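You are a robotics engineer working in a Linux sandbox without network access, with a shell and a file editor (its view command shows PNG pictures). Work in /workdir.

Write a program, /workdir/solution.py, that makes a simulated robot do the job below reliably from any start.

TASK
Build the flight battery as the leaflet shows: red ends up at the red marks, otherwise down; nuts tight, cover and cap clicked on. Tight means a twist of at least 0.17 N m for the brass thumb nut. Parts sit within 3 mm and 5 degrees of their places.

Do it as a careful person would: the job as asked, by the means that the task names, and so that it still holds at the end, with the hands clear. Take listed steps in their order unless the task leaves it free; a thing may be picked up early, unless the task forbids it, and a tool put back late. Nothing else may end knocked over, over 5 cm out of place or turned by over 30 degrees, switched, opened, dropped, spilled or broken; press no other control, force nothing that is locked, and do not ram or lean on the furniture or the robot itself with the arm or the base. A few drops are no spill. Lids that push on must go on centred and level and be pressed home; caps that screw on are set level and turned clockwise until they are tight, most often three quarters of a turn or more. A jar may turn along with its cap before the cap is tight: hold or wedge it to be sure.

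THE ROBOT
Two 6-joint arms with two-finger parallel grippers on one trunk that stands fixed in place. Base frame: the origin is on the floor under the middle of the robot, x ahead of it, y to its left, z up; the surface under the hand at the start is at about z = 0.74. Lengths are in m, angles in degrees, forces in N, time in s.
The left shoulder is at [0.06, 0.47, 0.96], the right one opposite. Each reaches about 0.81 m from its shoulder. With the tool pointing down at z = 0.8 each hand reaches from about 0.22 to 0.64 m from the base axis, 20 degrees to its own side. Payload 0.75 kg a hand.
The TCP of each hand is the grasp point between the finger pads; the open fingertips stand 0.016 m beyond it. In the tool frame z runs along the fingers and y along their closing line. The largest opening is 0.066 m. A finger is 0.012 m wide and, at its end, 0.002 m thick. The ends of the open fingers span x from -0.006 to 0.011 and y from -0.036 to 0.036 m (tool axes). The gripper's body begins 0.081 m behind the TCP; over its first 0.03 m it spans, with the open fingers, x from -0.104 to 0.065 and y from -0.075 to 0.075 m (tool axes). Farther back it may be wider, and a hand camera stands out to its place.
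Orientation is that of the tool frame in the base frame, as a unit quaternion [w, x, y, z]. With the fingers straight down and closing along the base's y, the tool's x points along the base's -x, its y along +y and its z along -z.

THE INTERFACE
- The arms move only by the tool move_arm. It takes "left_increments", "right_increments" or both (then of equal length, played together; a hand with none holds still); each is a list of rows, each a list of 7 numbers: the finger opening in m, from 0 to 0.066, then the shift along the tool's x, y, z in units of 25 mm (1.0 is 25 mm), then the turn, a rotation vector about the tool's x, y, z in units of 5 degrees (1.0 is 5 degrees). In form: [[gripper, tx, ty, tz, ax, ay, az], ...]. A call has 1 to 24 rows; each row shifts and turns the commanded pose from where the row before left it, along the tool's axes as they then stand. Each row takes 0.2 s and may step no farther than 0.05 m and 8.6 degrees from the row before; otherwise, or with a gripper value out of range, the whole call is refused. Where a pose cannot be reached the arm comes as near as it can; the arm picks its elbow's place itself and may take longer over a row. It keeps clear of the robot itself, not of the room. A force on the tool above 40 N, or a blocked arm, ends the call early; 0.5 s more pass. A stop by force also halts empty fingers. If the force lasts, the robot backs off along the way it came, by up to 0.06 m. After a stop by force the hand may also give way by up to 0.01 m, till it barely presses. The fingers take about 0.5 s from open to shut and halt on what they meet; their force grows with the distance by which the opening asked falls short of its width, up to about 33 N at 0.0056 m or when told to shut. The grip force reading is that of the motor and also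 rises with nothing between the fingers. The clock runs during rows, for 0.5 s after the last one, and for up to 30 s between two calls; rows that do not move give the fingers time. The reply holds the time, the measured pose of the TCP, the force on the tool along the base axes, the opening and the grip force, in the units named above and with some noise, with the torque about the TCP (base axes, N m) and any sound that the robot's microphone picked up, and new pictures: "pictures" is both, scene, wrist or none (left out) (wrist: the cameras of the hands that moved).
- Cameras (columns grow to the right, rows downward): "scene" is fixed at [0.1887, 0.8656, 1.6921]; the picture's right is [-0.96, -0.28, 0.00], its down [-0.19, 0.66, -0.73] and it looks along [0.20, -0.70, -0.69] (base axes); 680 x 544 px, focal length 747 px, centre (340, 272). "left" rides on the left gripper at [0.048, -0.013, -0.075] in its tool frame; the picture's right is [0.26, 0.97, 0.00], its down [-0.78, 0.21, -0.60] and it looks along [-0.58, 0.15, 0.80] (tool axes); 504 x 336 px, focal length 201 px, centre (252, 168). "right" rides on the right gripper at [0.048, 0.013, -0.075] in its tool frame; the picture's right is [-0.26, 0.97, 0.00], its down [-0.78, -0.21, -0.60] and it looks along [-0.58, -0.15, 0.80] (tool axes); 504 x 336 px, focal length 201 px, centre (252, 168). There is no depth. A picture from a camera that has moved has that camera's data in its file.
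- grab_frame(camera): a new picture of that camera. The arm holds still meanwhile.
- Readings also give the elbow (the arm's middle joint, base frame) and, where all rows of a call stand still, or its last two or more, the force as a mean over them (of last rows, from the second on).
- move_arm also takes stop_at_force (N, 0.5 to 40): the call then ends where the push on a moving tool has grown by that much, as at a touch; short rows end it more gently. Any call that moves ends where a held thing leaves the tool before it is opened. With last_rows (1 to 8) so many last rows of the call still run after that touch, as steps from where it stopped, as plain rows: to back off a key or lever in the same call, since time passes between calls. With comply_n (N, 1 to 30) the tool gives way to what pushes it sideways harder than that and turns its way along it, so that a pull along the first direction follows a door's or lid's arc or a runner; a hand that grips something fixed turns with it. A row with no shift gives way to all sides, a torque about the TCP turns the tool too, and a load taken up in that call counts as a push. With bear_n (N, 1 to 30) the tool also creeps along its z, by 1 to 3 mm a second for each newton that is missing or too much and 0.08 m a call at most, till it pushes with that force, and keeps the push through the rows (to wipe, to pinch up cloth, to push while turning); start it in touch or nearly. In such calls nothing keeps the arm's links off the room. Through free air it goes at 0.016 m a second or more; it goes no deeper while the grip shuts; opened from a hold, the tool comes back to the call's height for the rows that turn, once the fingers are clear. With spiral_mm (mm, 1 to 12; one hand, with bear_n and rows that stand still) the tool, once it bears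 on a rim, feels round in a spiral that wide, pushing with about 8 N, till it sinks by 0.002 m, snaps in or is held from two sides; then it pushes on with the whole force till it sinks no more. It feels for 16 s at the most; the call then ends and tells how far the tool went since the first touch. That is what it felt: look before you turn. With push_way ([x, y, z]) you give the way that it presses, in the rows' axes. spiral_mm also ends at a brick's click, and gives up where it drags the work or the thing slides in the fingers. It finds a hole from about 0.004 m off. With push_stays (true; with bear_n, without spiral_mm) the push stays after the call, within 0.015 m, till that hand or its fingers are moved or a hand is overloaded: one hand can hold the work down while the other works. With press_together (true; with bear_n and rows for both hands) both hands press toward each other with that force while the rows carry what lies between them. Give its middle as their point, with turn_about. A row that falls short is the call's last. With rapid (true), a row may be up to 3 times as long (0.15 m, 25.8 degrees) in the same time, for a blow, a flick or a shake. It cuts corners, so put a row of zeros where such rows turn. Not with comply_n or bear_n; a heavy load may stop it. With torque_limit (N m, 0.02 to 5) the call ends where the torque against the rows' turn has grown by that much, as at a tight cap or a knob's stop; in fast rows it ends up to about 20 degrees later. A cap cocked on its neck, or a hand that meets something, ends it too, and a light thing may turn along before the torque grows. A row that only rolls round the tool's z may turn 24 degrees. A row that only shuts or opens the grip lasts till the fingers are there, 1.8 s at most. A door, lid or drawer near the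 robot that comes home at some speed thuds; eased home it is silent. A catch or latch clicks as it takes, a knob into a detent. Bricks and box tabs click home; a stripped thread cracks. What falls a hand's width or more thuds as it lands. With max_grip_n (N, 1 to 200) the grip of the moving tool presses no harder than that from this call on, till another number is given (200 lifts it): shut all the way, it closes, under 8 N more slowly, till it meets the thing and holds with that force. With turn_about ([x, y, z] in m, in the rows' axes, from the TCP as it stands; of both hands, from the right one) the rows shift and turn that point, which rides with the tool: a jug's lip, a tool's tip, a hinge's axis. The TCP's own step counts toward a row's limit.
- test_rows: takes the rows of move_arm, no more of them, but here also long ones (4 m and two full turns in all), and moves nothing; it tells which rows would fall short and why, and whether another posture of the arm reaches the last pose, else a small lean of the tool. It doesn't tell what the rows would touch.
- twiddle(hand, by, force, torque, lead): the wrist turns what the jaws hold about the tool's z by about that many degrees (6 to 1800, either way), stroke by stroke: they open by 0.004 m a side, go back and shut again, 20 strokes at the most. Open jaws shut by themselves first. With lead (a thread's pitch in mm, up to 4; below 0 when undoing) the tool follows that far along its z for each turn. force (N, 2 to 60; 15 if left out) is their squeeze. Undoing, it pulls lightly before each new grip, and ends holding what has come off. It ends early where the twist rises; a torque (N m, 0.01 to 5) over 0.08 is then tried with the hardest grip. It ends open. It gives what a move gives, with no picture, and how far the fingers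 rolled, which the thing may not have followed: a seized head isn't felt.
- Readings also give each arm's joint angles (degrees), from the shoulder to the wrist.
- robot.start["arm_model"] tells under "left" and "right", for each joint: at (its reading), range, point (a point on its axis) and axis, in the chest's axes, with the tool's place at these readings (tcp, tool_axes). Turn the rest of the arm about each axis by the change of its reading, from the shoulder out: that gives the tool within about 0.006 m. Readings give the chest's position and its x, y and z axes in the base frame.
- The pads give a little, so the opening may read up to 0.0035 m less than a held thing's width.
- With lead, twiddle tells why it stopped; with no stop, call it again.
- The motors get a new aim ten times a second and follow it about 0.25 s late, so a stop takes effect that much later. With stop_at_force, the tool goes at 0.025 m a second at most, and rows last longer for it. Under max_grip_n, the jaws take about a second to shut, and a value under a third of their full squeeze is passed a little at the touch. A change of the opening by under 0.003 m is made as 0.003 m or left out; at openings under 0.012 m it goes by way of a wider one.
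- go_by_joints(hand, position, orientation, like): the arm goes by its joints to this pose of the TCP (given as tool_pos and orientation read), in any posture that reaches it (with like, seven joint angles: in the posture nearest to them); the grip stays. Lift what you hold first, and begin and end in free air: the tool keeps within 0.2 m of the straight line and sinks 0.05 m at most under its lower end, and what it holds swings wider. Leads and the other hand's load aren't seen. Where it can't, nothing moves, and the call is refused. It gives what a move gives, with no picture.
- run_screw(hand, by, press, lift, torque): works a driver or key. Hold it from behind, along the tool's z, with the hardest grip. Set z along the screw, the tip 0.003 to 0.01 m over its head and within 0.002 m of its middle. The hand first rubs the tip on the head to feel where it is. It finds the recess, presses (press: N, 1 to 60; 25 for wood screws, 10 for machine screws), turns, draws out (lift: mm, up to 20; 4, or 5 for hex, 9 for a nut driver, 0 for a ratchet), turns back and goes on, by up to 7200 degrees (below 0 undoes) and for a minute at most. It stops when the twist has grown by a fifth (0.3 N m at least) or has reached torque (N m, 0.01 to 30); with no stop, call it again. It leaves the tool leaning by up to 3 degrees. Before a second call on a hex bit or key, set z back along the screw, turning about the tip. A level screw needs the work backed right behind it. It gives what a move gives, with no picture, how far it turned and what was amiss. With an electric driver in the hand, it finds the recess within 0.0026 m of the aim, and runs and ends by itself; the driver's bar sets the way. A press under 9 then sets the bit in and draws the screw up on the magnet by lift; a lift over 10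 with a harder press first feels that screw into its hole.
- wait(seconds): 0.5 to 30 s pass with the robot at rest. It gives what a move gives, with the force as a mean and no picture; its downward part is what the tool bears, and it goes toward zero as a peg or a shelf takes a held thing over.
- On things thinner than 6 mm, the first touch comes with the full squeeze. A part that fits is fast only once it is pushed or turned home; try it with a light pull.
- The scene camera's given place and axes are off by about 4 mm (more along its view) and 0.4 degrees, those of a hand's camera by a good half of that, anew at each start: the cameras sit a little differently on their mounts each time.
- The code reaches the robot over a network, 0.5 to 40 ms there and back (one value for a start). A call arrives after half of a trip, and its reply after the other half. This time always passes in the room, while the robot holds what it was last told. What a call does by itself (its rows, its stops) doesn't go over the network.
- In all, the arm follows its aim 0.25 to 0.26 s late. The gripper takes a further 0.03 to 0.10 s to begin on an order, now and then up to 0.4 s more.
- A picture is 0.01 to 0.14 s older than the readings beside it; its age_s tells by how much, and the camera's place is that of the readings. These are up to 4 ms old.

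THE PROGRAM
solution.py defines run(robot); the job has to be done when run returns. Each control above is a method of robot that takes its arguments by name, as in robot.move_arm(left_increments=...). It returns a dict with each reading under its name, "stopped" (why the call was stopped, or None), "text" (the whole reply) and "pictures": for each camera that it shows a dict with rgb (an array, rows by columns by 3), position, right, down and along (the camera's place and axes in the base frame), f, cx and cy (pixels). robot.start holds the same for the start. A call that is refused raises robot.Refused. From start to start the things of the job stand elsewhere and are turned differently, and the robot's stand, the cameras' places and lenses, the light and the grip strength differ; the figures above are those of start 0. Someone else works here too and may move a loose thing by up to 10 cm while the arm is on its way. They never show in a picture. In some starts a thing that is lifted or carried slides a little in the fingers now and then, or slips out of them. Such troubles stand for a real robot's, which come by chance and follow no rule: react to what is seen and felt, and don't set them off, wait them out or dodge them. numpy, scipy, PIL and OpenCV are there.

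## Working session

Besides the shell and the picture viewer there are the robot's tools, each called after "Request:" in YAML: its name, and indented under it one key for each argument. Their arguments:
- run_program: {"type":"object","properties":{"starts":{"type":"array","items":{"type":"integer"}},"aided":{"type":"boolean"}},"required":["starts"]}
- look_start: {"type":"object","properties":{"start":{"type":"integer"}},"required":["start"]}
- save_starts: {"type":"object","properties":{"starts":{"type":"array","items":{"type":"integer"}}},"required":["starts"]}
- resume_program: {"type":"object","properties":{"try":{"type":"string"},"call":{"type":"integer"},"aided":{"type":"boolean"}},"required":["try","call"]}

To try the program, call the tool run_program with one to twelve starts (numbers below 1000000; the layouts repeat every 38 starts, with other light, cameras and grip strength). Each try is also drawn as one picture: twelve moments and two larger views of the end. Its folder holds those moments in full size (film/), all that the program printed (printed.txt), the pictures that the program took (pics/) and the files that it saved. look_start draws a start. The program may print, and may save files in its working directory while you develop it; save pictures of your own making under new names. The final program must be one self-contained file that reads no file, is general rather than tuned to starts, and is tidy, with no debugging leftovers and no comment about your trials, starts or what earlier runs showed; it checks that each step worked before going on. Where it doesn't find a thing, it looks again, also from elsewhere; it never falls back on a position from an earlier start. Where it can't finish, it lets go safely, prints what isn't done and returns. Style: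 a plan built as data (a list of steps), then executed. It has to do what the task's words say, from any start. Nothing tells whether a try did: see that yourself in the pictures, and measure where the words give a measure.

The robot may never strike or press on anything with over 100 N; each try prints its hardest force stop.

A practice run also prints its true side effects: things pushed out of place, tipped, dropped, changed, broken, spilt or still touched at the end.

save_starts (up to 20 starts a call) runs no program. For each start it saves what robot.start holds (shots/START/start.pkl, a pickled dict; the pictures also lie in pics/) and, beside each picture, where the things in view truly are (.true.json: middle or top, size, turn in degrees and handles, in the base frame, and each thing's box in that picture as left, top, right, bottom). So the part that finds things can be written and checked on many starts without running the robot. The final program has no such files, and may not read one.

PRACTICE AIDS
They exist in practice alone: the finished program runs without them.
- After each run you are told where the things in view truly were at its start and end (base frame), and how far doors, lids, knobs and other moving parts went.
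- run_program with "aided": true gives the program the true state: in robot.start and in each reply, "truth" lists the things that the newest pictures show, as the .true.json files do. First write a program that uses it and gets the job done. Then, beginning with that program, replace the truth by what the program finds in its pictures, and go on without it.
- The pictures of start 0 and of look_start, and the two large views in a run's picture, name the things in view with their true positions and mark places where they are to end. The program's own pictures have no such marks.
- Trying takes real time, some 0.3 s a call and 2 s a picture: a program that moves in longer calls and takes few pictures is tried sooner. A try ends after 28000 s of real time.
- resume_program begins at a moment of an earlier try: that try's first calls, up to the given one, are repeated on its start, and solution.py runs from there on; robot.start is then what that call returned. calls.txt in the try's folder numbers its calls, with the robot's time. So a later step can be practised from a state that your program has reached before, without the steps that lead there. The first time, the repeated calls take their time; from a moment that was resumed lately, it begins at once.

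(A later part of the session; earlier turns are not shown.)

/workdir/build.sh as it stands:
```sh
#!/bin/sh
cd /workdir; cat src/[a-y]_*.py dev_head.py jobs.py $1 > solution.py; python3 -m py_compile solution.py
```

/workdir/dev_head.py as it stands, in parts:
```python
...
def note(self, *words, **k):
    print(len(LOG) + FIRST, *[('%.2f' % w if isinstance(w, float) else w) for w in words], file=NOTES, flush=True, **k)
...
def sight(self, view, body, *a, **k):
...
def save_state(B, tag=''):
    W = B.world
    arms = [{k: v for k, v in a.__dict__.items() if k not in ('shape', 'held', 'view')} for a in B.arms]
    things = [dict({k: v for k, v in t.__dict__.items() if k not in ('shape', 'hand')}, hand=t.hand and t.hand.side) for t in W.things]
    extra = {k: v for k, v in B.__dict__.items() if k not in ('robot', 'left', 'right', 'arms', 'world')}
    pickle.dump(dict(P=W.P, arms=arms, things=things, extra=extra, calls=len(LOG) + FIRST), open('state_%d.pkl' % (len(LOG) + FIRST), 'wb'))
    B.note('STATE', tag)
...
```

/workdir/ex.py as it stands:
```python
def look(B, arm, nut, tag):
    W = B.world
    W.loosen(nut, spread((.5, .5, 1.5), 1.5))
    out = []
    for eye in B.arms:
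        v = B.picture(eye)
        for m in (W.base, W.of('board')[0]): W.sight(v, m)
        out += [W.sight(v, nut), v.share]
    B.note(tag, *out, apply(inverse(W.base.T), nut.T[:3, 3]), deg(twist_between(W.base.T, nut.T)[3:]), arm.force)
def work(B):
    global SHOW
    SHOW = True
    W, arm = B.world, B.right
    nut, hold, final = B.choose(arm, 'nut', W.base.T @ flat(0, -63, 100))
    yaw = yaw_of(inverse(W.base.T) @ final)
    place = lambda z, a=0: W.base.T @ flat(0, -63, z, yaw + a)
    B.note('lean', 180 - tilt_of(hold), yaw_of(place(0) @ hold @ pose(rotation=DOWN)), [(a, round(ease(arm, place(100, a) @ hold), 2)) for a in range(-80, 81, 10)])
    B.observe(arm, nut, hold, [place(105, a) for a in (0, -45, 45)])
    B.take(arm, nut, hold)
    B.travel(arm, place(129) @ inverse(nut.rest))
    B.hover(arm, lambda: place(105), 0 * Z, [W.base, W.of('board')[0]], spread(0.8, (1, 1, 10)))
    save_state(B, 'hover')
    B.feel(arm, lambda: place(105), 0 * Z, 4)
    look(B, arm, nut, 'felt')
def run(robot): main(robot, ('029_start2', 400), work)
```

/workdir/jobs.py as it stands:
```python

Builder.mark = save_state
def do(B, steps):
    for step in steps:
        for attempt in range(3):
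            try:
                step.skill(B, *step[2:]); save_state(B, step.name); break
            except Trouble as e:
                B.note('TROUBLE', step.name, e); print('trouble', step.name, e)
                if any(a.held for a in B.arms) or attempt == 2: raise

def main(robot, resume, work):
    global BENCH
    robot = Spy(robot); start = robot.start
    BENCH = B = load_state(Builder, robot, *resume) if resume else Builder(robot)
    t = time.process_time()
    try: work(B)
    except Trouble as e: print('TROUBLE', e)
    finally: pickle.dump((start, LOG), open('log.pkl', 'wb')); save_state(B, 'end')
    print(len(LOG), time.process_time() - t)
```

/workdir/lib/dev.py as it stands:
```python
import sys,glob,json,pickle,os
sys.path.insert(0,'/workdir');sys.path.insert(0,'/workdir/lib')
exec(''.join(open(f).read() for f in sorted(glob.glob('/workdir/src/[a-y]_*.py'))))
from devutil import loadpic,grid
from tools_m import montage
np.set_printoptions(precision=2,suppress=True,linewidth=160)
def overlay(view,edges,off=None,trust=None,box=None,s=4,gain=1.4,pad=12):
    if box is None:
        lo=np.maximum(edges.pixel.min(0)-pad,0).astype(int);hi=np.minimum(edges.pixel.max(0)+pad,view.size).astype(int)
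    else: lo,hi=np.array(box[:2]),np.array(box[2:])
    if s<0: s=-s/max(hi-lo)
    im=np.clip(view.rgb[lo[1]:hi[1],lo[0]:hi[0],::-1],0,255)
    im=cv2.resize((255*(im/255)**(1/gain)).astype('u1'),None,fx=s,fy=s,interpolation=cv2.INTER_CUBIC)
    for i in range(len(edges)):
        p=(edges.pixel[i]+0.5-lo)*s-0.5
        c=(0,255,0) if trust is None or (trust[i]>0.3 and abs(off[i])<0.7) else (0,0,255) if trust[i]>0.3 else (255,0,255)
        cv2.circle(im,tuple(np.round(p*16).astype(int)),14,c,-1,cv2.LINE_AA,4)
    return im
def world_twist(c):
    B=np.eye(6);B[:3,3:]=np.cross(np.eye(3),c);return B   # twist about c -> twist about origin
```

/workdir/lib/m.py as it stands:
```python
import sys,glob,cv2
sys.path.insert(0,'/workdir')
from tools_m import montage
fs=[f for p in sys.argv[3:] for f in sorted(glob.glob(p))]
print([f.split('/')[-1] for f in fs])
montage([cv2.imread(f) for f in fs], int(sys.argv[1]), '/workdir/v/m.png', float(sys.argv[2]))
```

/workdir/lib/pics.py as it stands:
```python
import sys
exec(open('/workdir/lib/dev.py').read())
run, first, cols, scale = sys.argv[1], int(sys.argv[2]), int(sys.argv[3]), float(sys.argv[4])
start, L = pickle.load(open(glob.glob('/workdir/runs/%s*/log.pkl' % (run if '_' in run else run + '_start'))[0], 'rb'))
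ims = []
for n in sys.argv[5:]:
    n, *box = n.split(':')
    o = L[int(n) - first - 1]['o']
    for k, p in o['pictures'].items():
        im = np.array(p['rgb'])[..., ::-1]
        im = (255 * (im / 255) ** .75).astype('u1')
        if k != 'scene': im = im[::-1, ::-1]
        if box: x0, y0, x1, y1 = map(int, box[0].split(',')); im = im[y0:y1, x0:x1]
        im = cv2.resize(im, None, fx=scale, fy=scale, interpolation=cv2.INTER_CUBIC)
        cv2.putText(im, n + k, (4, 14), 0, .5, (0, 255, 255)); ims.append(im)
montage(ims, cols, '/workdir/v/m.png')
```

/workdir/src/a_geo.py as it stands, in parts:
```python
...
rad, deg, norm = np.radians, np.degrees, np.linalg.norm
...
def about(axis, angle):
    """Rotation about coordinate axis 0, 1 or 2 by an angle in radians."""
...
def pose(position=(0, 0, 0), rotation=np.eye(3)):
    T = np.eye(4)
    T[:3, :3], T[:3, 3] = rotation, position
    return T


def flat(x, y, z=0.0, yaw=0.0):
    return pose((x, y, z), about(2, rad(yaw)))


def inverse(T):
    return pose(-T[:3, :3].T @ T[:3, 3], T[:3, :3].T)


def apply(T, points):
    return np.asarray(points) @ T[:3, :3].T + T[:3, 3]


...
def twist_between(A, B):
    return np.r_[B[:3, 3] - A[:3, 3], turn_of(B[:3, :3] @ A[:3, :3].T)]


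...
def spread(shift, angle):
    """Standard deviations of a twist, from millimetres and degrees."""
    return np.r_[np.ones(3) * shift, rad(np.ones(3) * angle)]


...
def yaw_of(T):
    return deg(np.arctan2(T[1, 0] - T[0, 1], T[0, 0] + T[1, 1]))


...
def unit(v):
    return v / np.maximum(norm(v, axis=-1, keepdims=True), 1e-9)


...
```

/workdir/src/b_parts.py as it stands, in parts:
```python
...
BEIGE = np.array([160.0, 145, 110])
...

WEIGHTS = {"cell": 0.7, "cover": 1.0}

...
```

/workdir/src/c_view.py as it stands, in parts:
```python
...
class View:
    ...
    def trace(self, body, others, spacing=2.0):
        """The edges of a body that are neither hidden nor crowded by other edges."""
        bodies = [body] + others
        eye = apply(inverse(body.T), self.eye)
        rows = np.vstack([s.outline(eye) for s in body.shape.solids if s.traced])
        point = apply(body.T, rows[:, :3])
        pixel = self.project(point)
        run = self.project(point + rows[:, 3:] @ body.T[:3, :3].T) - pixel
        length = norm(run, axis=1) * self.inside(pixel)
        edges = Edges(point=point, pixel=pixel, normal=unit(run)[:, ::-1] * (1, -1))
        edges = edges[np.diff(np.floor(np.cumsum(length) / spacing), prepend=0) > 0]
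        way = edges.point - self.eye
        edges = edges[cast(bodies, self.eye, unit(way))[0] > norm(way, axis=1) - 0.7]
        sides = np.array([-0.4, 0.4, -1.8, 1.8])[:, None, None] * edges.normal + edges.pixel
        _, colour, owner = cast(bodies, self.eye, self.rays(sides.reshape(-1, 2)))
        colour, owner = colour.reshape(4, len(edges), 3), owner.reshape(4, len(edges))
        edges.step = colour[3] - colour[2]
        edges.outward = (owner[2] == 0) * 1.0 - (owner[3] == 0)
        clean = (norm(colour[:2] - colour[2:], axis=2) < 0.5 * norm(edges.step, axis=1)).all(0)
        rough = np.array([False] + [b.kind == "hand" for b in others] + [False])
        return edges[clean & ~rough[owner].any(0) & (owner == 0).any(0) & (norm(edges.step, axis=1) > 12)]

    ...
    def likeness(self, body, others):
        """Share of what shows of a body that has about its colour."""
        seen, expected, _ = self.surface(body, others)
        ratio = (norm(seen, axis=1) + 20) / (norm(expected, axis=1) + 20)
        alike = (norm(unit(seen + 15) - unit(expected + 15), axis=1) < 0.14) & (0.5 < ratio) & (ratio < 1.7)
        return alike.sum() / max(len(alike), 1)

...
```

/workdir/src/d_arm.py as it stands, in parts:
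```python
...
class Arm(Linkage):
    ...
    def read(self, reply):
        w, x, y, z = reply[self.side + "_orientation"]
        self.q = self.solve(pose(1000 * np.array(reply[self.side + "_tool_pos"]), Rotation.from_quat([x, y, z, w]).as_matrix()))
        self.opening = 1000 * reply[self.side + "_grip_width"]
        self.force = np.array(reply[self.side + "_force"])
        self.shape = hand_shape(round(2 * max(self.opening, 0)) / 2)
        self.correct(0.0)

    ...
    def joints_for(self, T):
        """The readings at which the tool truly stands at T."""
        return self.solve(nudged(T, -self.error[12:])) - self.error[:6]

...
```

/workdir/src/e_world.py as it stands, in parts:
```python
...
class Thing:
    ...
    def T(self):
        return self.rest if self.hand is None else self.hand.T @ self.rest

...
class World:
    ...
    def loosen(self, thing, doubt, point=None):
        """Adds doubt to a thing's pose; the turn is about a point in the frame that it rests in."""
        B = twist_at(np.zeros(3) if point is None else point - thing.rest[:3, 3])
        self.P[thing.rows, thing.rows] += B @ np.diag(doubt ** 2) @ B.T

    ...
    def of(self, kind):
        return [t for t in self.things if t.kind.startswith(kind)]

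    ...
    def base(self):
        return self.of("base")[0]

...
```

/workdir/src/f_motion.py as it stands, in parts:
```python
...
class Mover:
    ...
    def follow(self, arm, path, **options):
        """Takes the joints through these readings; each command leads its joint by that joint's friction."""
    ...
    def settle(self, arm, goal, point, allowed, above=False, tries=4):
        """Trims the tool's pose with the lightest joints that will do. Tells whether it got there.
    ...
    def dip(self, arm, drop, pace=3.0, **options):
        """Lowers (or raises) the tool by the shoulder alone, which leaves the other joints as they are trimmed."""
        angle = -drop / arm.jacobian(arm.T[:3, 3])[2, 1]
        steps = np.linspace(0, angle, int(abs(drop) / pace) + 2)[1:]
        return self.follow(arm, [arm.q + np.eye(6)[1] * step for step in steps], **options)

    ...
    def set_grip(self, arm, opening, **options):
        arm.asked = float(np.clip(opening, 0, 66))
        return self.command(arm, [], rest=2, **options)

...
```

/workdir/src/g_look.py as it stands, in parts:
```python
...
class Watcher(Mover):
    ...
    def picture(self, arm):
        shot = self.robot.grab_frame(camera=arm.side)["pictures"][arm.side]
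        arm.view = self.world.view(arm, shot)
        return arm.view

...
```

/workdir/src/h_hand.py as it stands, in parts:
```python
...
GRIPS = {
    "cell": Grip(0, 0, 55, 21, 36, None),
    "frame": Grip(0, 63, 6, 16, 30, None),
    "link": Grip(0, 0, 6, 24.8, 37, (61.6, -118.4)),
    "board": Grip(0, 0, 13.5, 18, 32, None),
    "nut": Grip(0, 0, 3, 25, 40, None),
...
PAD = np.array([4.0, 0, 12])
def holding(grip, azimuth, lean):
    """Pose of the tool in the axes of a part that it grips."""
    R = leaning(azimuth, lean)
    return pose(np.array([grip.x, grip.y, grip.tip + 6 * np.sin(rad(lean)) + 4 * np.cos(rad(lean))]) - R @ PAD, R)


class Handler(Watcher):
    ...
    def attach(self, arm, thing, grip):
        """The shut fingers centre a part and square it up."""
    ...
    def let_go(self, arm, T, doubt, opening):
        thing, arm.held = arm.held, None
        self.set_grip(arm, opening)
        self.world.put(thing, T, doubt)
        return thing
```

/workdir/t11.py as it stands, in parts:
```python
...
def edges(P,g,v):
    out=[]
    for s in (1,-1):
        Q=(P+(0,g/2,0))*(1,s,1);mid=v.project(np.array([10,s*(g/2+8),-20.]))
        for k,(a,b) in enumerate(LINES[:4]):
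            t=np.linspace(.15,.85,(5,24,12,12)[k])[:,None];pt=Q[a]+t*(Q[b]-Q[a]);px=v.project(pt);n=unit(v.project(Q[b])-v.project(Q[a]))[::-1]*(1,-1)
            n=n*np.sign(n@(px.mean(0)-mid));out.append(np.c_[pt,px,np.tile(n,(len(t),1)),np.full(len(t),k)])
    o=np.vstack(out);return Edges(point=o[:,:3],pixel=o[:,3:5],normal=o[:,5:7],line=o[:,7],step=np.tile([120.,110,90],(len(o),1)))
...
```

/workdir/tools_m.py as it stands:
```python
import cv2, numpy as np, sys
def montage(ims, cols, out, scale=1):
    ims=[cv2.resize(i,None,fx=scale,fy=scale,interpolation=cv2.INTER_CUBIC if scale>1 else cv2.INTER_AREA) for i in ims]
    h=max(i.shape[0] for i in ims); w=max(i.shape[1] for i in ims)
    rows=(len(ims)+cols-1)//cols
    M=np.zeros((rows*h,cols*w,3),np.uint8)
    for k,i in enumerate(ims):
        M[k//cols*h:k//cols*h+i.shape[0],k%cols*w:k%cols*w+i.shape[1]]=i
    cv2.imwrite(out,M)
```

View /workdir/v/m.png

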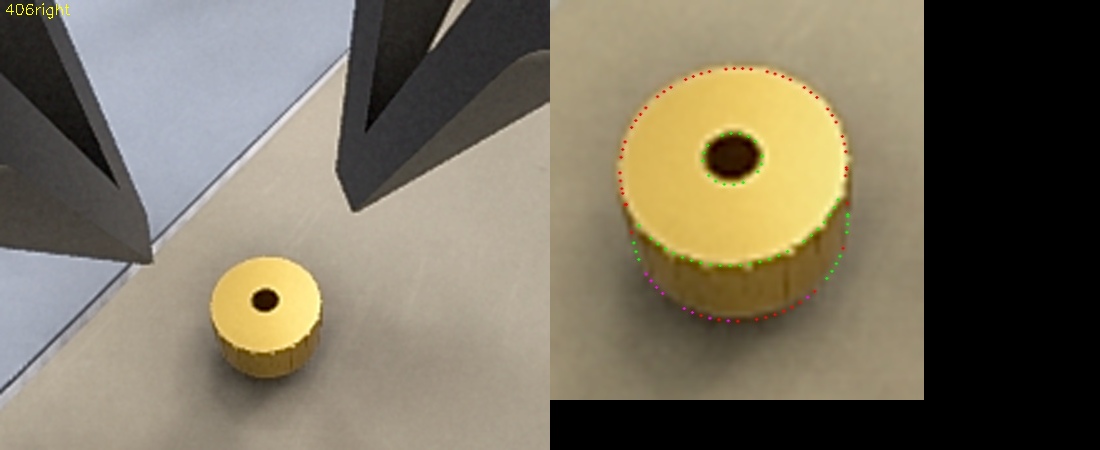

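```bash
cd /workdir && python3 - <<'E'
s=open('src/c_view.py').read()
s=s.replace('''        rough = np.array([False]''','''        if body.kind in GLEAMING:
            edges.step -= np.outer(edges.step @ unit(BEIGE), unit(BEIGE))
        rough = np.array([False]''')
s=s.replace("(ratio < 1.7)","(ratio < 1.7 + 0.5 * (body.kind in GLEAMING))")
open('src/c_view.py','w').write(s)
s=open('src/b_parts.py').read()
s=s.replace('''WEIGHTS = {''','''GLEAMING = ("nut", "cap")
WEIGHTS = {''')
open('src/b_parts.py','w').write(s)
E
./build.sh ex.py
```

```text
(no output)
```

Request:
resume_program:
  try: "029_start2"
  call: 400

```text
start 2: the program ran to its end; ended at 589 s after 24 calls; force stops 0; side effects: pack nut0 is still touched; picture: runs/031_start2/film.png
truly, at the start (base frame, m): round cell middle [0.403, 0.189, 0.781], turned 65.0 degrees; round cell middle [0.449, 0.168, 0.781], turned 65.0 degrees; round cell middle [0.382, 0.144, 0.781], turned 65.0 degrees; round cell middle [0.428, 0.123, 0.781], turned 65.0 degrees; round cell middle [0.361, 0.098, 0.781], turned 65.0 degrees; round cell middle [0.407, 0.077, 0.781], turned 65.0 degrees; round cell middle [0.34, 0.053, 0.781], turned 65.0 degrees; round cell middle [0.386, 0.032, 0.781], turned 65.0 degrees; link frame middle [0.559, 0.229, 0.748], turned -72.0 degrees; copper link middle [0.407, -0.064, 0.746], turned -61.0 degrees; copper link middle [0.457, -0.132, 0.746], turned -71.0 degrees; copper link middle [0.431, -0.231, 0.746], turned -69.0 degrees; copper link middle [0.467, -0.279, 0.746], turned -74.0 degrees; balance board middle [0.559, -0.25, 0.756], turned -94.0 degrees; brass thumb nut middle [0.474, -0.384, 0.747], turned -99.0 degrees; brass thumb nut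 middle [0.541, -0.4, 0.747], turned -98.0 degrees
truly, at the end (base frame, m): round cell middle [0.563, -0.043, 0.786], turned 146.0 degrees; round cell middle [0.563, -0.068, 0.786], turned 144.0 degrees; round cell middle [0.562, 0.008, 0.786], turned -177.0 degrees; round cell middle [0.562, -0.018, 0.786], turned 149.0 degrees; link frame middle [0.575, -0.031, 0.829], turned -91.0 degrees; copper link middle [0.574, -0.068, 0.83], turned -90.0 degrees; copper link middle [0.575, -0.044, 0.83], turned -91.0 degrees; copper link middle [0.575, 0.006, 0.83], turned -92.0 degrees; copper link middle [0.574, -0.019, 0.83], turned -91.0 degrees; balance board middle [0.574, -0.03, 0.854], turned -90.0 degrees; brass thumb nut middle [0.574, -0.093, 0.853], turned 59.0 degrees; brass thumb nut middle [0.541, -0.4, 0.747], turned -98.0 degrees; battery cover middle [0.645, -0.236, 0.78], turned -83.0 degrees; connector cap middle [0.742, -0.385, 0.747], turned -97.0 degrees; battery base middle [0.575, -0.03, 0.799], turned -90.0 degrees; battery leaflet middle [0.807, -0.017, 0.873], turned -90.0 degrees
24 2.449439375
```

```bash
cd /workdir && grep -v lean runs/031_start2/notes.txt | cut -c1-320; python3 lib/m.py 5 0.65 'runs/031_start2/fit_*nut*'
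```

```text
400 choose nut 1.19
400 post [553.15  72.13 947.59] [539.68 158.63 937.2 ] 0.85
406 seen 0.94 [ 476.33 -382.95  739.95]
408 settle 0 -15.74 408 [ 5.21  1.5   0.    0.45 -1.79  0.16]
409 settle 1 -13.17 409 [ 0.74  0.46 -0.    0.07 -0.42  0.16]
410 settle 0 -0.48 410 [-0.11 -0.17 -0.48  0.12  0.03  0.29]
411 at grip True 0.98 [ 0.46  0.3   0.63 -0.   -0.   -0.01]
412 shut 23.40 [ 0.15  0.49  0.12 -0.    0.   -0.01]
417 watch right base True 0.71 0.78; 417 watch right board True 0.84 0.78; 417 watch right nut True 0.76 0.59; 417 watch left base None None 0.00; 417 watch left board True 0.83 1.30; 417 watch left nut None None 1.30; 417 
420 watch right base True 0.74 2.56; 420 watch right board True 0.76 1.01; 420 watch right nut True 0.79 0.12; 420 watch left base None None 0.00; 420 watch left board True 0.84 0.31; 420 watch left nut None None 0.31; 420 
420 settle 0 -8.40 420 [-1.19  0.03  0.    0.34  0.21 -0.37]
421 settle 1 -6.89 421 [ 0.66 -0.11  0.    0.15 -0.35  0.22]
421 STATE hover
422 feel [ 0.35  1.23 -7.45] [-0.51  0.57 -0.21]
424 felt None None True 0.81 [  0.17 -63.69  98.5 ] [ -0.5    1.03 167.75] [-11.4  -8.2   2.8]
424 STATE end
['fit_0406_r_nut.jpg', 'fit_0408_r_nut.jpg', 'fit_0411_r_nut.jpg', 'fit_0417_r_nut.jpg', 'fit_0420_r_nut.jpg', 'fit_0424_r_nut.jpg']
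```

View /workdir/v/m.png

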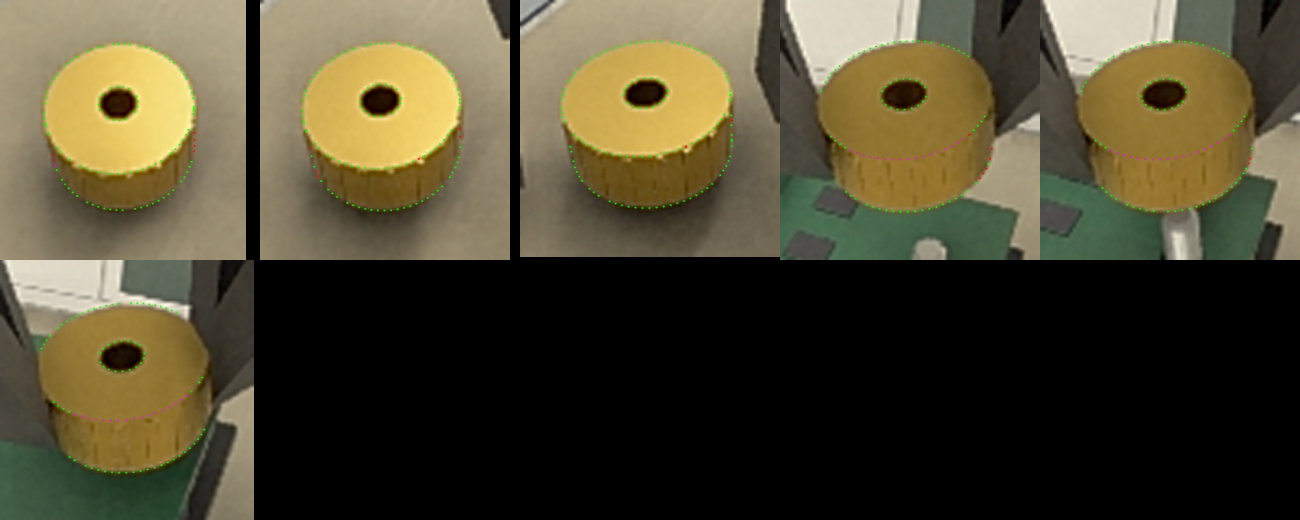

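```bash
cd /workdir && cat > ex.py <<'E'
def look(B, arm, nut, tag):
    W = B.world
    W.loosen(nut, spread((.5, .5, 1.5), 1))
    v = B.picture(arm)
    for m in (W.base, W.of('board')[0]): W.sight(v, m)
    out = [W.sight(v, nut), v.share]
    B.note(tag, *out, apply(inverse(W.base.T), nut.T[:3, 3]), deg(twist_between(W.base.T, pose(rotation=nut.T[:3,:3] @ about(2, -rad(yaw_of(nut.T)))))[3:5]), 'az', bearing_of(arm), W.base.T[:3,3], arm.force)
def bearing_of(arm): return deg(np.arctan2(arm.T[1, 2], arm.T[0, 2]))
def say(B, r): B.note('reply', r['stopped'], r['right_wrist_torque'], [x for x in r['text'].split('\n') if not x.startswith(('left', 'right', 'chest', 'time'))])
def work(B):
    W, arm = B.world, B.right
    nut = arm.held
    at = lambda z, az: W.base.T @ flat(0, -63, z) @ holding(GRIPS['nut'], az, 20)
    B.dip(arm, 5); look(B, arm, nut, 'pressed')
    az = 36
    for k in range(8):
        z = apply(inverse(W.base.T), nut.T[:3, 3])[2]
        r = B.follow(arm, [arm.joints_for(at(z - 2, a)) for a in np.linspace(az, -2, 12)[1:]]); say(B, r)
        look(B, arm, nut, 'turned')
        B.let_go(arm, nut.T, spread(.5, 1), 34)
        look(B, arm, nut, 'free')
        z = apply(inverse(W.base.T), nut.T[:3, 3])[2]; az = 74
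        B.follow(arm, [arm.joints_for(at(z, a)) for a in np.linspace(-2, az, 12)[1:]])
        B.settle(arm, at(z, az), PAD, spread((1.3, 1.3, 1.8), (3, 3, 3)))
        B.set_grip(arm, 0); B.note('shut', arm.opening); B.attach(arm, nut, GRIPS['nut'])
        save_state(B, 'gripped')
def run(robot): main(robot, ('031', 424), work)
E
./build.sh ex.py
```

```text
(no output)
```

Request:
resume_program:
  try: "031_start2"
  call: 424

```text
start 2: the program ran to its end; ended at 674 s after 62 calls; force stops 0; side effects: pack nut0 is still touched; picture: runs/032_start2/film.png
truly, at the start (base frame, m): round cell middle [0.403, 0.189, 0.781], turned 65.0 degrees; round cell middle [0.449, 0.168, 0.781], turned 65.0 degrees; round cell middle [0.382, 0.144, 0.781], turned 65.0 degrees; round cell middle [0.428, 0.123, 0.781], turned 65.0 degrees; round cell middle [0.361, 0.098, 0.781], turned 65.0 degrees; round cell middle [0.407, 0.077, 0.781], turned 65.0 degrees; round cell middle [0.34, 0.053, 0.781], turned 65.0 degrees; round cell middle [0.386, 0.032, 0.781], turned 65.0 degrees; link frame middle [0.559, 0.229, 0.748], turned -72.0 degrees; copper link middle [0.407, -0.064, 0.746], turned -61.0 degrees; copper link middle [0.457, -0.132, 0.746], turned -71.0 degrees; copper link middle [0.431, -0.231, 0.746], turned -69.0 degrees; copper link middle [0.467, -0.279, 0.746], turned -74.0 degrees; balance board middle [0.559, -0.25, 0.756], turned -94.0 degrees; brass thumb nut middle [0.474, -0.384, 0.747], turned -99.0 degrees; brass thumb nut middle [0.541, -0.4, 0.747], turned -98.0 degrees
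truly, at the end (base frame, m): round cell middle [0.563, -0.043, 0.786], turned 146.0 degrees; round cell middle [0.563, -0.068, 0.786], turned 145.0 degrees; round cell middle [0.563, 0.008, 0.786], turned -176.0 degrees; round cell middle [0.563, -0.018, 0.786], turned 149.0 degrees; link frame middle [0.575, -0.031, 0.829], turned -90.0 degrees; copper link middle [0.575, -0.068, 0.83], turned -90.0 degrees; copper link middle [0.575, -0.044, 0.83], turned -90.0 degrees; copper link middle [0.575, 0.007, 0.83], turned -91.0 degrees; copper link middle [0.575, -0.019, 0.83], turned -90.0 degrees; balance board middle [0.575, -0.03, 0.854], turned -90.0 degrees; brass thumb nut middle [0.575, -0.093, 0.851], turned -150.0 degrees; brass thumb nut middle [0.541, -0.4, 0.747], turned -98.0 degrees; battery cover middle [0.645, -0.236, 0.78], turned -83.0 degrees; connector cap middle [0.742, -0.385, 0.747], turned -97.0 degrees; battery base middle [0.575, -0.03, 0.799], turned -90.0 degrees; battery leaflet middle [0.807, -0.017, 0.873], turned -90.0 degrees
62 6.1594739050000005
```

```bash
cd /workdir && cat runs/032_start2/notes.txt | cut -c1-220
```

```text
426 pressed True 0.82 [  0.98 -63.27  97.77] [-0.35 -0.33] az 35.26 [573.86 -27.69 747.96] [-0.1 -0.7  9.3]
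427 reply None [0.0, -0.13, 0.14] []
428 turned True 0.84 [  1.68 -63.62  97.43] [-0.21 -0.4 ] az -1.20 [573.9  -27.7  747.97] [-18.3 -14.5   2.7]
430 free True 0.80 [  1.41 -63.39  97.38] [-0.04 -0.11] az -1.72 [573.92 -27.72 747.97] [-14.1 -10.7   1.5]
431 settle 0 2.27 431 [ 1.09  1.31  2.27  0.37 -0.21  0.07]
432 settle 1 1.39 432 [-0.77 -0.82  1.39 -0.26  0.05 -0.2 ]
433 shut 23.80
433 STATE gripped
434 reply None [0.27, -0.08, 0.11] []
435 turned True 0.73 [  0.89 -63.81  97.36] [-0.02 -0.37] az -1.18 [573.9  -27.71 747.97] [-16.  -13.1   0.5]
437 free True 0.79 [  0.83 -63.72  97.44] [-0.12 -0.17] az -2.97 [573.9  -27.72 747.97] [-10.6  -9.1   1.1]
438 settle 0 1.99 438 [ 1.11  0.88  1.99  0.36 -0.28 -0.24]
439 settle 1 -0.10 439 [-0.2  -0.21 -0.1   0.14 -0.33  0.32]
440 shut 23.80
440 STATE gripped
441 reply None [0.26, -0.03, 0.08] []
442 turned True 0.75 [  0.94 -63.8   97.06] [-0.23 -0.29] az -1.26 [573.9  -27.74 747.97] [-15.  -13.7   0.2]
444 free True 0.79 [  0.79 -63.98  97.11] [-0.52 -0.  ] az -2.45 [573.9  -27.71 747.98] [-16.8 -13.4  -0.2]
445 settle 0 2.01 445 [ 0.07  1.21  2.01  0.21 -0.28 -0.23]
446 settle 1 -1.30 446 [-1.    0.3  -1.3  -0.03 -0.02 -0.08]
447 shut 22.40
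447 STATE gripped
448 reply None [0.09, -0.06, 0.11] []
449 turned True 0.78 [  0.81 -63.88  97.23] [-0.33 -0.1 ] az -0.50 [573.92 -27.72 747.98] [-14.6 -12.   -0.7]
451 free True 0.74 [  0.77 -63.67  96.99] [-0.32  0.22] az -2.48 [573.93 -27.73 747.98] [-15.9 -13.5  -1.2]
452 settle 0 2.68 452 [ 0.2   1.66  2.68  0.17 -0.32 -0.  ]
453 settle 1 -0.29 453 [-0.23 -0.02 -0.29 -0.05 -0.19 -0.11]
454 shut 23.50
454 STATE gripped
455 reply None [0.05, -0.16, 0.14] []
456 turned True 0.76 [  1.44 -63.57  96.33] [-0.23 -0.11] az -1.59 [573.96 -27.68 747.98] [-15.7 -13.2   0.7]
458 free True 0.73 [  1.26 -63.72  96.45] [-0.52 -0.08] az -3.34 [573.97 -27.68 747.98] [-17.6 -13.5  -0.8]
459 settle 0 2.54 459 [ 0.04  1.94  2.54 -0.02 -0.37 -0.06]
460 settle 1 -0.81 460 [-0.1   1.01 -0.81 -0.16 -0.31 -0.33]
461 shut 23.90
461 STATE gripped
462 reply None [0.12, -0.11, 0.11] []
463 turned True 0.77 [  1.38 -63.6   96.22] [-0.03 -0.28] az -0.90 [574.01 -27.67 747.98] [-16.6 -14.1   2. ]
465 free True 0.79 [  1.18 -63.56  96.24] [ 0.07 -0.23] az -1.13 [574.01 -27.67 747.98] [-3.7 -3.   2.2]
466 settle 0 1.44 466 [-0.1   1.85  1.44  0.38 -0.18 -0.05]
467 settle 1 2.07 467 [-0.93  0.45  2.07  0.04 -0.28 -0.28]
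468 settle 2 1.85 468 [-1.33 -0.12  1.85 -0.11 -0.12 -0.11]
469 settle 3 0.03 469 [ 1.2  -0.51  0.03 -0.11 -1.01 -0.17]
470 shut 22.60
470 STATE gripped
471 reply None [0.33, 0.03, 0.12] []
472 turned True 0.77 [  1.38 -63.86  95.91] [-0.14 -0.31] az -0.86 [574.01 -27.66 747.98] [-15.3 -13.    1.1]
474 free True 0.78 [  1.36 -63.84  96.14] [ 0.08 -0.36] az -2.94 [574.01 -27.67 747.98] [-18.  -14.5  -0.5]
475 settle 0 2.34 475 [ 0.58  2.26  2.34  0.37 -0.16 -0.11]
476 settle 1 -0.30 476 [-2.24 -0.51 -0.3  -0.27  0.23  0.  ]
477 settle 2 0.14 477 [ 0.01 -0.23  0.14 -0.33 -0.44  0.06]
478 shut 23.50
478 STATE gripped
479 reply None [0.21, -0.01, 0.1] []
480 turned True 0.73 [  1.23 -63.93  95.97] [-0.11 -0.36] az -1.20 [574.01 -27.67 747.99] [-15.2 -12.9   1.1]
482 free True 0.79 [  1.2  -64.09  95.94] [-0.28 -0.24] az -2.66 [574.01 -27.65 747.99] [-17.4 -15.2  -0.4]
483 settle 0 1.96 483 [ 0.8   2.46  1.96  0.28 -0.25  0.02]
484 settle 1 0.57 484 [-1.46 -0.34  0.57 -0.49  0.19 -0.23]
485 settle 2 1.40 485 [-0.01  0.64  1.4  -0.15 -0.44 -0.04]
486 shut 23.90
486 STATE gripped
486 STATE end
```

```bash
cd /workdir && python3 - <<'E'
s=open('ex.py').read()
a=s.index('def work')
s=s[:a]+'''def work(B):
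    W, arm = B.world, B.right
    nut = arm.held
    at = lambda z, az: W.base.T @ flat(0, -63, z) @ holding(GRIPS['nut'], az, 20)
    az = 74
    for k in range(26):
        z = apply(inverse(W.base.T), nut.T[:3, 3])[2]
        if z > 92.7:
            r = B.follow(arm, [arm.joints_for(at(z - 1, a)) for a in np.linspace(az, -2, 12)[1:]], torque_limit=0.25); say(B, r)
        else:
            for a in np.linspace(az, -2, 11)[1:]:
                r = B.follow(arm, [arm.joints_for(at(z - 1, b)) for b in (a + 3.8, a)])
                B.note('fine', a, bearing_of(arm), r['right_wrist_torque'], arm.force, deg(arm.q - arm.aim), r['text'].count('sound'))
                if r['right_wrist_torque'][2] > 0.45: break
            say(B, r)
            if r['right_wrist_torque'][2] > 0.45: break
        B.let_go(arm, nut.T, spread(.5, 1), 34)
        look(B, arm, nut, 'free')
        z = apply(inverse(W.base.T), nut.T[:3, 3])[2]; az = 74
        if not arm.aim_known: B.note('unknown')
        B.follow(arm, [arm.joints_for(at(z, a)) for a in np.linspace(bearing_of(arm), az, 12)[1:]])
        B.settle(arm, at(z, az), PAD, spread((2, 2, 2.5), (3, 3, 3)))
        B.set_grip(arm, 0); B.attach(arm, nut, GRIPS['nut'])
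        save_state(B, 'gripped')
    B.let_go(arm, nut.T, spread(.5, 1), 34)
    look(B, arm, nut, 'free')
def run(robot): main(robot, ('032', 486), work)
'''
open('ex.py','w').write(s)
E
./build.sh ex.py
```

```text
(no output)
```

Request:
resume_program:
  try: "032_start2"
  call: 486

```text
start 2: the program ran to its end; ended at 996 s after 233 calls; force stops 0; side effects: pack board is still touched; picture: runs/033_start2/film.png
truly, at the start (base frame, m): round cell middle [0.403, 0.189, 0.781], turned 65.0 degrees; round cell middle [0.449, 0.168, 0.781], turned 65.0 degrees; round cell middle [0.382, 0.144, 0.781], turned 65.0 degrees; round cell middle [0.428, 0.123, 0.781], turned 65.0 degrees; round cell middle [0.361, 0.098, 0.781], turned 65.0 degrees; round cell middle [0.407, 0.077, 0.781], turned 65.0 degrees; round cell middle [0.34, 0.053, 0.781], turned 65.0 degrees; round cell middle [0.386, 0.032, 0.781], turned 65.0 degrees; link frame middle [0.559, 0.229, 0.748], turned -72.0 degrees; copper link middle [0.407, -0.064, 0.746], turned -61.0 degrees; copper link middle [0.457, -0.132, 0.746], turned -71.0 degrees; copper link middle [0.431, -0.231, 0.746], turned -69.0 degrees; copper link middle [0.467, -0.279, 0.746], turned -74.0 degrees; balance board middle [0.559, -0.25, 0.756], turned -94.0 degrees; brass thumb nut middle [0.474, -0.384, 0.747], turned -99.0 degrees; brass thumb nut middle [0.541, -0.4, 0.747], turned -98.0 degrees
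truly, at the end (base frame, m): round cell middle [0.563, 0.008, 0.786], turned -177.0 degrees; round cell middle [0.563, -0.018, 0.786], turned 149.0 degrees; link frame middle [0.575, -0.03, 0.833], turned -90.0 degrees; balance board middle [0.576, -0.032, 0.858], turned -90.0 degrees; brass thumb nut middle [0.575, -0.093, 0.846], turned 64.0 degrees; brass thumb nut middle [0.541, -0.4, 0.747], turned -98.0 degrees; battery cover middle [0.645, -0.236, 0.78], turned -83.0 degrees; connector cap middle [0.742, -0.385, 0.747], turned -97.0 degrees; battery base middle [0.575, -0.03, 0.799], turned -90.0 degrees; battery leaflet middle [0.807, -0.017, 0.873], turned -90.0 degrees; cell holder middle [0.395, 0.111, 0.751], turned -115.0 degrees; stub aerial middle [0.59, -0.475, 0.761], turned -90.0 degrees; thumb nut middle [0.528, -0.478, 0.749], turned -90.0 degrees; thumb nut middle [0.47, -0.478, 0.749], turned -90.0 degrees; small battery middle [0.655, -0.505, 0.753], turned -90.0 degrees
233 9.259301738
```

```bash
cd /workdir; grep -v settle runs/033_start2/notes.txt | grep -v STATE | cut -c1-170 | tail -70
```

```text
633 fine 43.60 44.01 [-0.02, 0.13, 0.13] [20.4 13.1 -1.9] [-0.42  2.55 -0.11  0.26  0.31 -0.77] 0
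634 fine 36.00 35.99 [0.3, -0.04, 0.11] [ 7.9  4.7 -4.6] [-0.33  2.69 -0.5   0.02  0.67 -0.39] 0
635 fine 28.40 28.32 [0.26, -0.1, 0.08] [-13.   -9.3   0.3] [-0.33  0.68  0.64 -0.06 -0.17 -0.49] 0
636 fine 20.80 21.36 [0.26, -0.04, 0.12] [-15.4 -10.8   0.7] [-0.42  0.92  0.08  0.3   0.42 -0.98] 0
637 fine 13.20 13.45 [0.24, -0.04, 0.11] [-14.8 -10.3   1.1] [-0.35  0.69  0.62 -0.   -0.1  -0.55] 0
638 fine 5.60 6.55 [0.05, 0.07, 0.11] [-6.3 -5.1  0.7] [-0.38  0.43  1.18  0.08 -0.62 -0.89] 0
639 fine -2.00 -1.55 [0.16, -0.08, 0.1] [-15.5 -12.2   0.3] [-0.3   0.44  1.18 -0.19 -0.52 -0.45] 0
639 reply None [0.16, -0.08, 0.1] []
641 free True 0.72 [  0.72 -63.3   91.62] [-0.15 -0.22] az -3.22 [573.8  -27.74 748.02] [-17.1 -13.9   0.3]
645 fine 66.40 66.82 [0.21, 0.13, 0.04] [14.9  8.8 -3.8] [-0.34  2.91 -0.59  0.11  0.75 -0.59] 0
646 fine 58.80 59.55 [0.0, 0.23, 0.13] [20.3 12.8 -1.7] [-0.39  2.77 -0.35  0.32  0.59 -1.01] 0
647 fine 51.20 51.80 [0.11, 0.09, 0.11] [18.9 11.5 -3.2] [-0.39  2.81 -0.52  0.25  0.73 -0.8 ] 0
648 fine 43.60 44.47 [0.22, 0.02, 0.06] [14.5  8.8 -3.8] [-0.44  2.86 -0.65  0.36  0.91 -1.17] 0
649 fine 36.00 36.51 [0.24, 0.02, 0.09] [11.4  6.6 -3.9] [-0.38  2.73 -0.47  0.24  0.7  -0.81] 0
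650 fine 28.40 28.41 [0.09, 0.31, 0.1] [-1.5 -2.   2. ] [-0.32  1.02  0.04  0.04  0.41 -0.43] 0
651 fine 20.80 19.94 [0.27, -0.01, 0.1] [-18.1 -12.7   2.3] [-0.23  1.27 -0.54 -0.12  1.22 -0.24] 0
652 fine 13.20 12.93 [0.31, -0.01, 0.1] [-16.4 -11.5   0.1] [-0.26  0.96  0.1   0.    0.57 -0.77] 0
653 fine 5.60 5.71 [0.11, -0.09, 0.14] [-16.4 -12.8   0.7] [-0.33  0.87  0.35  0.14  0.32 -0.61] 0
654 fine -2.00 -1.71 [0.32, -0.04, 0.14] [-16.1 -13.3  -0.7] [-0.3   0.57  0.99  0.02 -0.18 -0.33] 0
654 reply None [0.32, -0.04, 0.14] []
656 free True 0.78 [  0.32 -63.42  91.96] [ 0.07 -0.13] az -3.46 [573.77 -27.75 748.02] [-17.9 -13.1  -1.8]
660 fine 66.40 66.64 [0.15, -0.07, 0.08] [ 8.5  5.9 -4.2] [-0.24  3.1  -1.05 -0.07  1.04 -0.3 ] 0
661 fine 58.80 59.30 [0.06, 0.24, 0.18] [20.8 13.5 -2.3] [-0.31  3.01 -0.85  0.14  0.88 -0.65] 0
662 fine 51.20 51.67 [0.01, 0.21, 0.14] [21.8 13.6 -0.3] [-0.34  2.75 -0.39  0.23  0.51 -0.71] 0
663 fine 43.60 43.96 [0.01, 0.24, 0.17] [20.9 13.1 -1.6] [-0.34  2.57 -0.02  0.21  0.16 -0.58] 0
664 fine 36.00 36.11 [0.23, -0.16, 0.05] [ 4.5  2.1 -4.3] [-0.31  2.8  -0.63  0.06  0.8  -0.48] 0
665 fine 28.40 28.15 [0.28, -0.11, 0.11] [-13.9  -9.7   0.1] [-0.25  1.    0.07 -0.09  0.44 -0.39] 0
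666 fine 20.80 20.95 [0.13, 0.26, 0.11] [-5.7 -4.1  1.4] [-0.31  0.76  0.57  0.05  0.03 -0.55] 0
667 fine 13.20 13.47 [0.22, 0.06, 0.14] [-12.9 -10.4   0.3] [-0.3   0.62  0.86 -0.03 -0.26 -0.48] 0
668 fine 5.60 6.10 [0.38, 0.01, 0.08] [-15.7 -12.   -0.1] [-0.38  0.72  0.7   0.11 -0.15 -0.7 ] 0
669 fine -2.00 -1.98 [-0.01, 0.11, 0.09] [-3.2 -3.4  1.5] [-0.36  1.13 -0.14  0.09  0.49 -0.83] 0
669 reply None [-0.01, 0.11, 0.09] []
671 free True 0.75 [  0.7  -63.55  91.63] [ 0.08 -0.75] az -2.51 [573.76 -27.75 748.02] [-0.9 -1.3  1.8]
675 fine 66.40 66.54 [0.04, 0.1, 0.15] [22.7 13.2 -2.4] [-0.28  2.99 -0.77 -0.12  0.93 -0.63] 0
676 fine 58.80 58.68 [0.05, 0.17, 0.16] [21.4 12.8 -1.8] [-0.28  2.71 -0.27 -0.11  0.6  -0.46] 0
677 fine 51.20 51.09 [-0.03, 0.19, 0.11] [19.1 13.4 -1.3] [-0.27  2.97 -0.84 -0.18  1.11 -0.39] 0
678 fine 43.60 43.74 [0.04, 0.25, 0.11] [20.5 11.3  0.2] [-0.32  2.84 -0.55  0.03  0.82 -0.65] 0
679 fine 36.00 36.25 [0.15, 0.04, 0.08] [11.8  7.9 -2.8] [-0.34  2.76 -0.47  0.12  0.69 -0.8 ] 0
680 fine 28.40 28.23 [0.19, 0.07, 0.12] [-11.7  -8.5  -0.6] [-0.27  0.68  0.77 -0.08 -0.03 -0.65] 0
681 fine 20.80 20.68 [0.31, 0.0, 0.1] [-15.8 -13.7   0. ] [-0.28  0.88  0.34  0.04  0.42 -0.51] 0
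682 fine 13.20 12.83 [-0.03, 0.24, 0.11] [-4.7 -4.5  2.3] [-0.28  0.91  0.3  -0.03  0.44 -0.5 ] 0
683 fine 5.60 5.80 [0.32, -0.12, 0.14] [-15.5 -12.8   0. ] [-0.36  0.98  0.17  0.26  0.46 -0.89] 0
684 fine -2.00 -2.27 [0.29, -0.08, 0.12] [-16.5 -14.    0.8] [-0.27  0.9   0.39 -0.04  0.3  -0.68] 0
684 reply None [0.29, -0.08, 0.12] []
686 free True 0.72 [  0.48 -63.56  91.59] [-0.32 -0.24] az -1.57 [573.76 -27.75 748.02] [2.8 3.1 2.4]
689 fine 66.40 66.72 [0.03, 0.28, 0.13] [21.7 11.8 -0.9] [-0.39  2.84 -0.46  0.02  0.77 -0.57] 0
690 fine 58.80 59.31 [0.02, 0.29, 0.14] [21.6 12.7 -2.9] [-0.4   2.88 -0.6   0.03  1.03 -0.66] 0
691 fine 51.20 51.41 [0.06, 0.16, 0.18] [19.3 12.  -1.4] [-0.36  2.89 -0.67 -0.05  1.11 -0.28] 0
692 fine 43.60 43.73 [0.15, 0.07, 0.08] [14.9  9.6 -3.5] [-0.35  2.7  -0.28  0.03  0.8  -0.45] 0
693 fine 36.00 36.11 [0.18, 0.15, 0.14] [16.1 10.4 -2.8] [-0.35  2.47  0.08  0.07  0.42 -0.46] 0
694 fine 28.40 28.37 [0.28, 0.01, 0.1] [-16.8 -12.5   0.6] [-0.31  0.9   0.25  0.09  0.7  -0.6 ] 0
695 fine 20.80 20.38 [0.29, 0.06, 0.1] [-17.3 -13.8   0.5] [-0.26  0.96  0.14 -0.02  0.69 -0.49] 0
696 fine 13.20 12.51 [0.19, 0.09, 0.12] [-13.8 -11.7   0.5] [-0.26  1.19 -0.27 -0.    0.97 -0.52] 0
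697 fine 5.60 5.41 [0.31, 0.03, 0.14] [-16.4 -13.4   0.1] [-0.23  0.56  1.08 -0.17 -0.2  -0.24] 0
698 fine -2.00 -2.40 [0.32, -0.01, 0.16] [-16.1 -14.3   0.9] [-0.29  1.18 -0.19  0.14  0.77 -0.68] 0
698 reply None [0.32, -0.01, 0.16] []
700 free True 0.72 [  0.93 -63.33  91.17] [-0.08 -0.21] az -3.67 [573.76 -27.76 748.01] [-17.  -13.8   0.2]
703 fine 66.40 67.08 [0.06, 0.14, 0.2] [19.5 10.8 -2.1] [-0.39  3.04 -0.82 -0.12  1.29 -0.61] 0
704 fine 58.80 58.85 [0.02, 0.25, 0.16] [21.3 11.6 -2.1] [-0.3   3.08 -0.96 -0.4   1.51 -0.32] 0
705 fine 51.20 51.26 [0.06, 0.08, 0.18] [13.4  8.5 -3.5] [-0.34  2.72 -0.28 -0.11  0.92 -0.45] 0
706 fine 43.60 43.66 [-0.08, 0.28, 0.16] [20.1 11.5 -1.6] [-0.33  2.8  -0.37 -0.04  0.95 -0.63] 0
707 fine 36.00 35.79 [0.27, 0.01, 0.12] [ 5.4  3.1 -4.1] [-0.29  2.71 -0.38 -0.07  1.04 -0.44] 0
708 fine 28.40 28.24 [0.27, -0.03, 0.16] [-18.4 -13.9   0.9] [-0.28  1.08  0.01  0.09  1.03 -0.7 ] 0
709 fine 20.80 20.40 [0.25, 0.09, 0.16] [-11.8 -10.2   0.5] [-0.19  0.45  1.27 -0.12 -0.02 -0.27] 0
710 fine 13.20 12.98 [0.17, 0.09, 0.15] [-16.9 -12.5   0.8] [-0.22  0.58  1.05  0.03  0.12 -0.55] 0
711 fine 5.60 4.80 [0.4, 0.07, 0.17] [-16.3 -14.1  -0.2] [-0.16  0.72  0.79 -0.13  0.35 -0.36] 0
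712 fine -2.00 -2.38 [0.11, -0.15, 0.16] [-17.6 -13.9   0.8] [-0.22  0.95  0.31  0.19  0.62 -0.61] 0
712 reply None [0.11, -0.15, 0.16] []
714 free True 0.74 [  0.4  -63.28  91.06] [0.07 0.02] az -2.17 [573.75 -27.77 748.01] [7.8 6.3 4.6]
719 free True 0.78 [  0.86 -62.72  90.64] [-0.01  0.38] az 75.21 [573.74 -27.78 748.04] [18.1 11.3  3.6]
```

```bash
cd /workdir && grep free runs/033_start2/notes.txt | cut -c1-70 | tr '\n' ';' | sed 's/free True//g'; python3 lib/pics.py 033 486 4 1.45 600:140,110,380,310 626:140,110,380,310 641:140,110,380,310 656:140,110,380,310 671:140,110,380,310 686:140,110,380,310 700:140,110,380,310 714:140,110,380,310 719:140,110,380,310
```

```text
489  0.75 [  0.3  -63.76  96.33] [-0.3  0.4] az -2.58 [574.  ;495  0.79 [  0.13 -63.67  96.27] [0.11 0.24] az -1.70 [573.96;500  0.76 [  0.2  -63.91  96.11] [-0.25  0.26] az -1.96 [573.;506  0.76 [  0.08 -63.71  95.94] [-0.28  0.19] az -2.45 [573.;511  0.75 [  0.36 -63.63  95.63] [-0.11  0.28] az -1.95 [573.;517  0.77 [  0.72 -63.82  94.54] [-0.25 -0.05] az -2.76 [573.;523  0.76 [  0.61 -63.74  95.05] [-0.12  0.17] az -1.70 [573.;529  0.70 [ -0.02 -63.68  95.25] [0.06 0.48] az -1.65 [573.89;535  0.69 [  0.41 -63.61  94.74] [0.06 0.04] az -1.69 [573.88;541  0.77 [  0.84 -63.76  93.95] [0.03 0.2 ] az -2.83 [573.89;550  0.72 [  0.98 -63.7   93.73] [0.15 0.  ] az -1.75 [573.88;559  0.78 [  0.35 -63.59  94.  ] [-0.15  0.07] az -3.12 [573.;565  0.73 [  0.67 -63.57  93.31] [0.03 0.1 ] az -3.12 [573.87;571  0.75 [  0.53 -63.62  93.26] [-0.11  0.18] az -3.07 [573.;577  0.75 [  0.63 -63.67  93.12] [-0.09  0.23] az -3.40 [573.;584  0.75 [  0.68 -63.63  93.13] [0.02 0.02] az -1.87 [573.81;590  0.71 [  0.53 -63.58  92.83] [-0.09  0.11] az -2.40 [573.;596  0.72 [  0.73 -63.76  92.63] [-0.02 -0.05] az -3.07 [573.;611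  0.72 [  0.78 -63.57  92.44] [ 0.13 -0.35] az -1.46 [573.;626  0.80 [  0.78 -63.7   91.94] [-0.16 -0.15] az -2.72 [573.;641  0.72 [  0.72 -63.3   91.62] [-0.15 -0.22] az -3.22 [573.;656  0.78 [  0.32 -63.42  91.96] [ 0.07 -0.13] az -3.46 [573.;671  0.75 [  0.7  -63.55  91.63] [ 0.08 -0.75] az -2.51 [573.;686  0.72 [  0.48 -63.56  91.59] [-0.32 -0.24] az -1.57 [573.;700  0.72 [  0.93 -63.33  91.17] [-0.08 -0.21] az -3.67 [573.;714  0.74 [  0.4  -63.28  91.06] [0.07 0.02] az -2.17 [573.75;719  0.78 [  0.86 -62.72  90.64] [-0.01  0.38] az 75.21 [573.;
```

```bash
cd /workdir && python3 lib/pics.py 033 486 4 1.45 596:140,110,380,336 626:140,110,380,336 641:140,110,380,336 656:140,110,380,336 671:140,110,380,336 686:140,110,380,336 714:140,110,380,336 719:140,110,380,336
```

```text
(no output)
```

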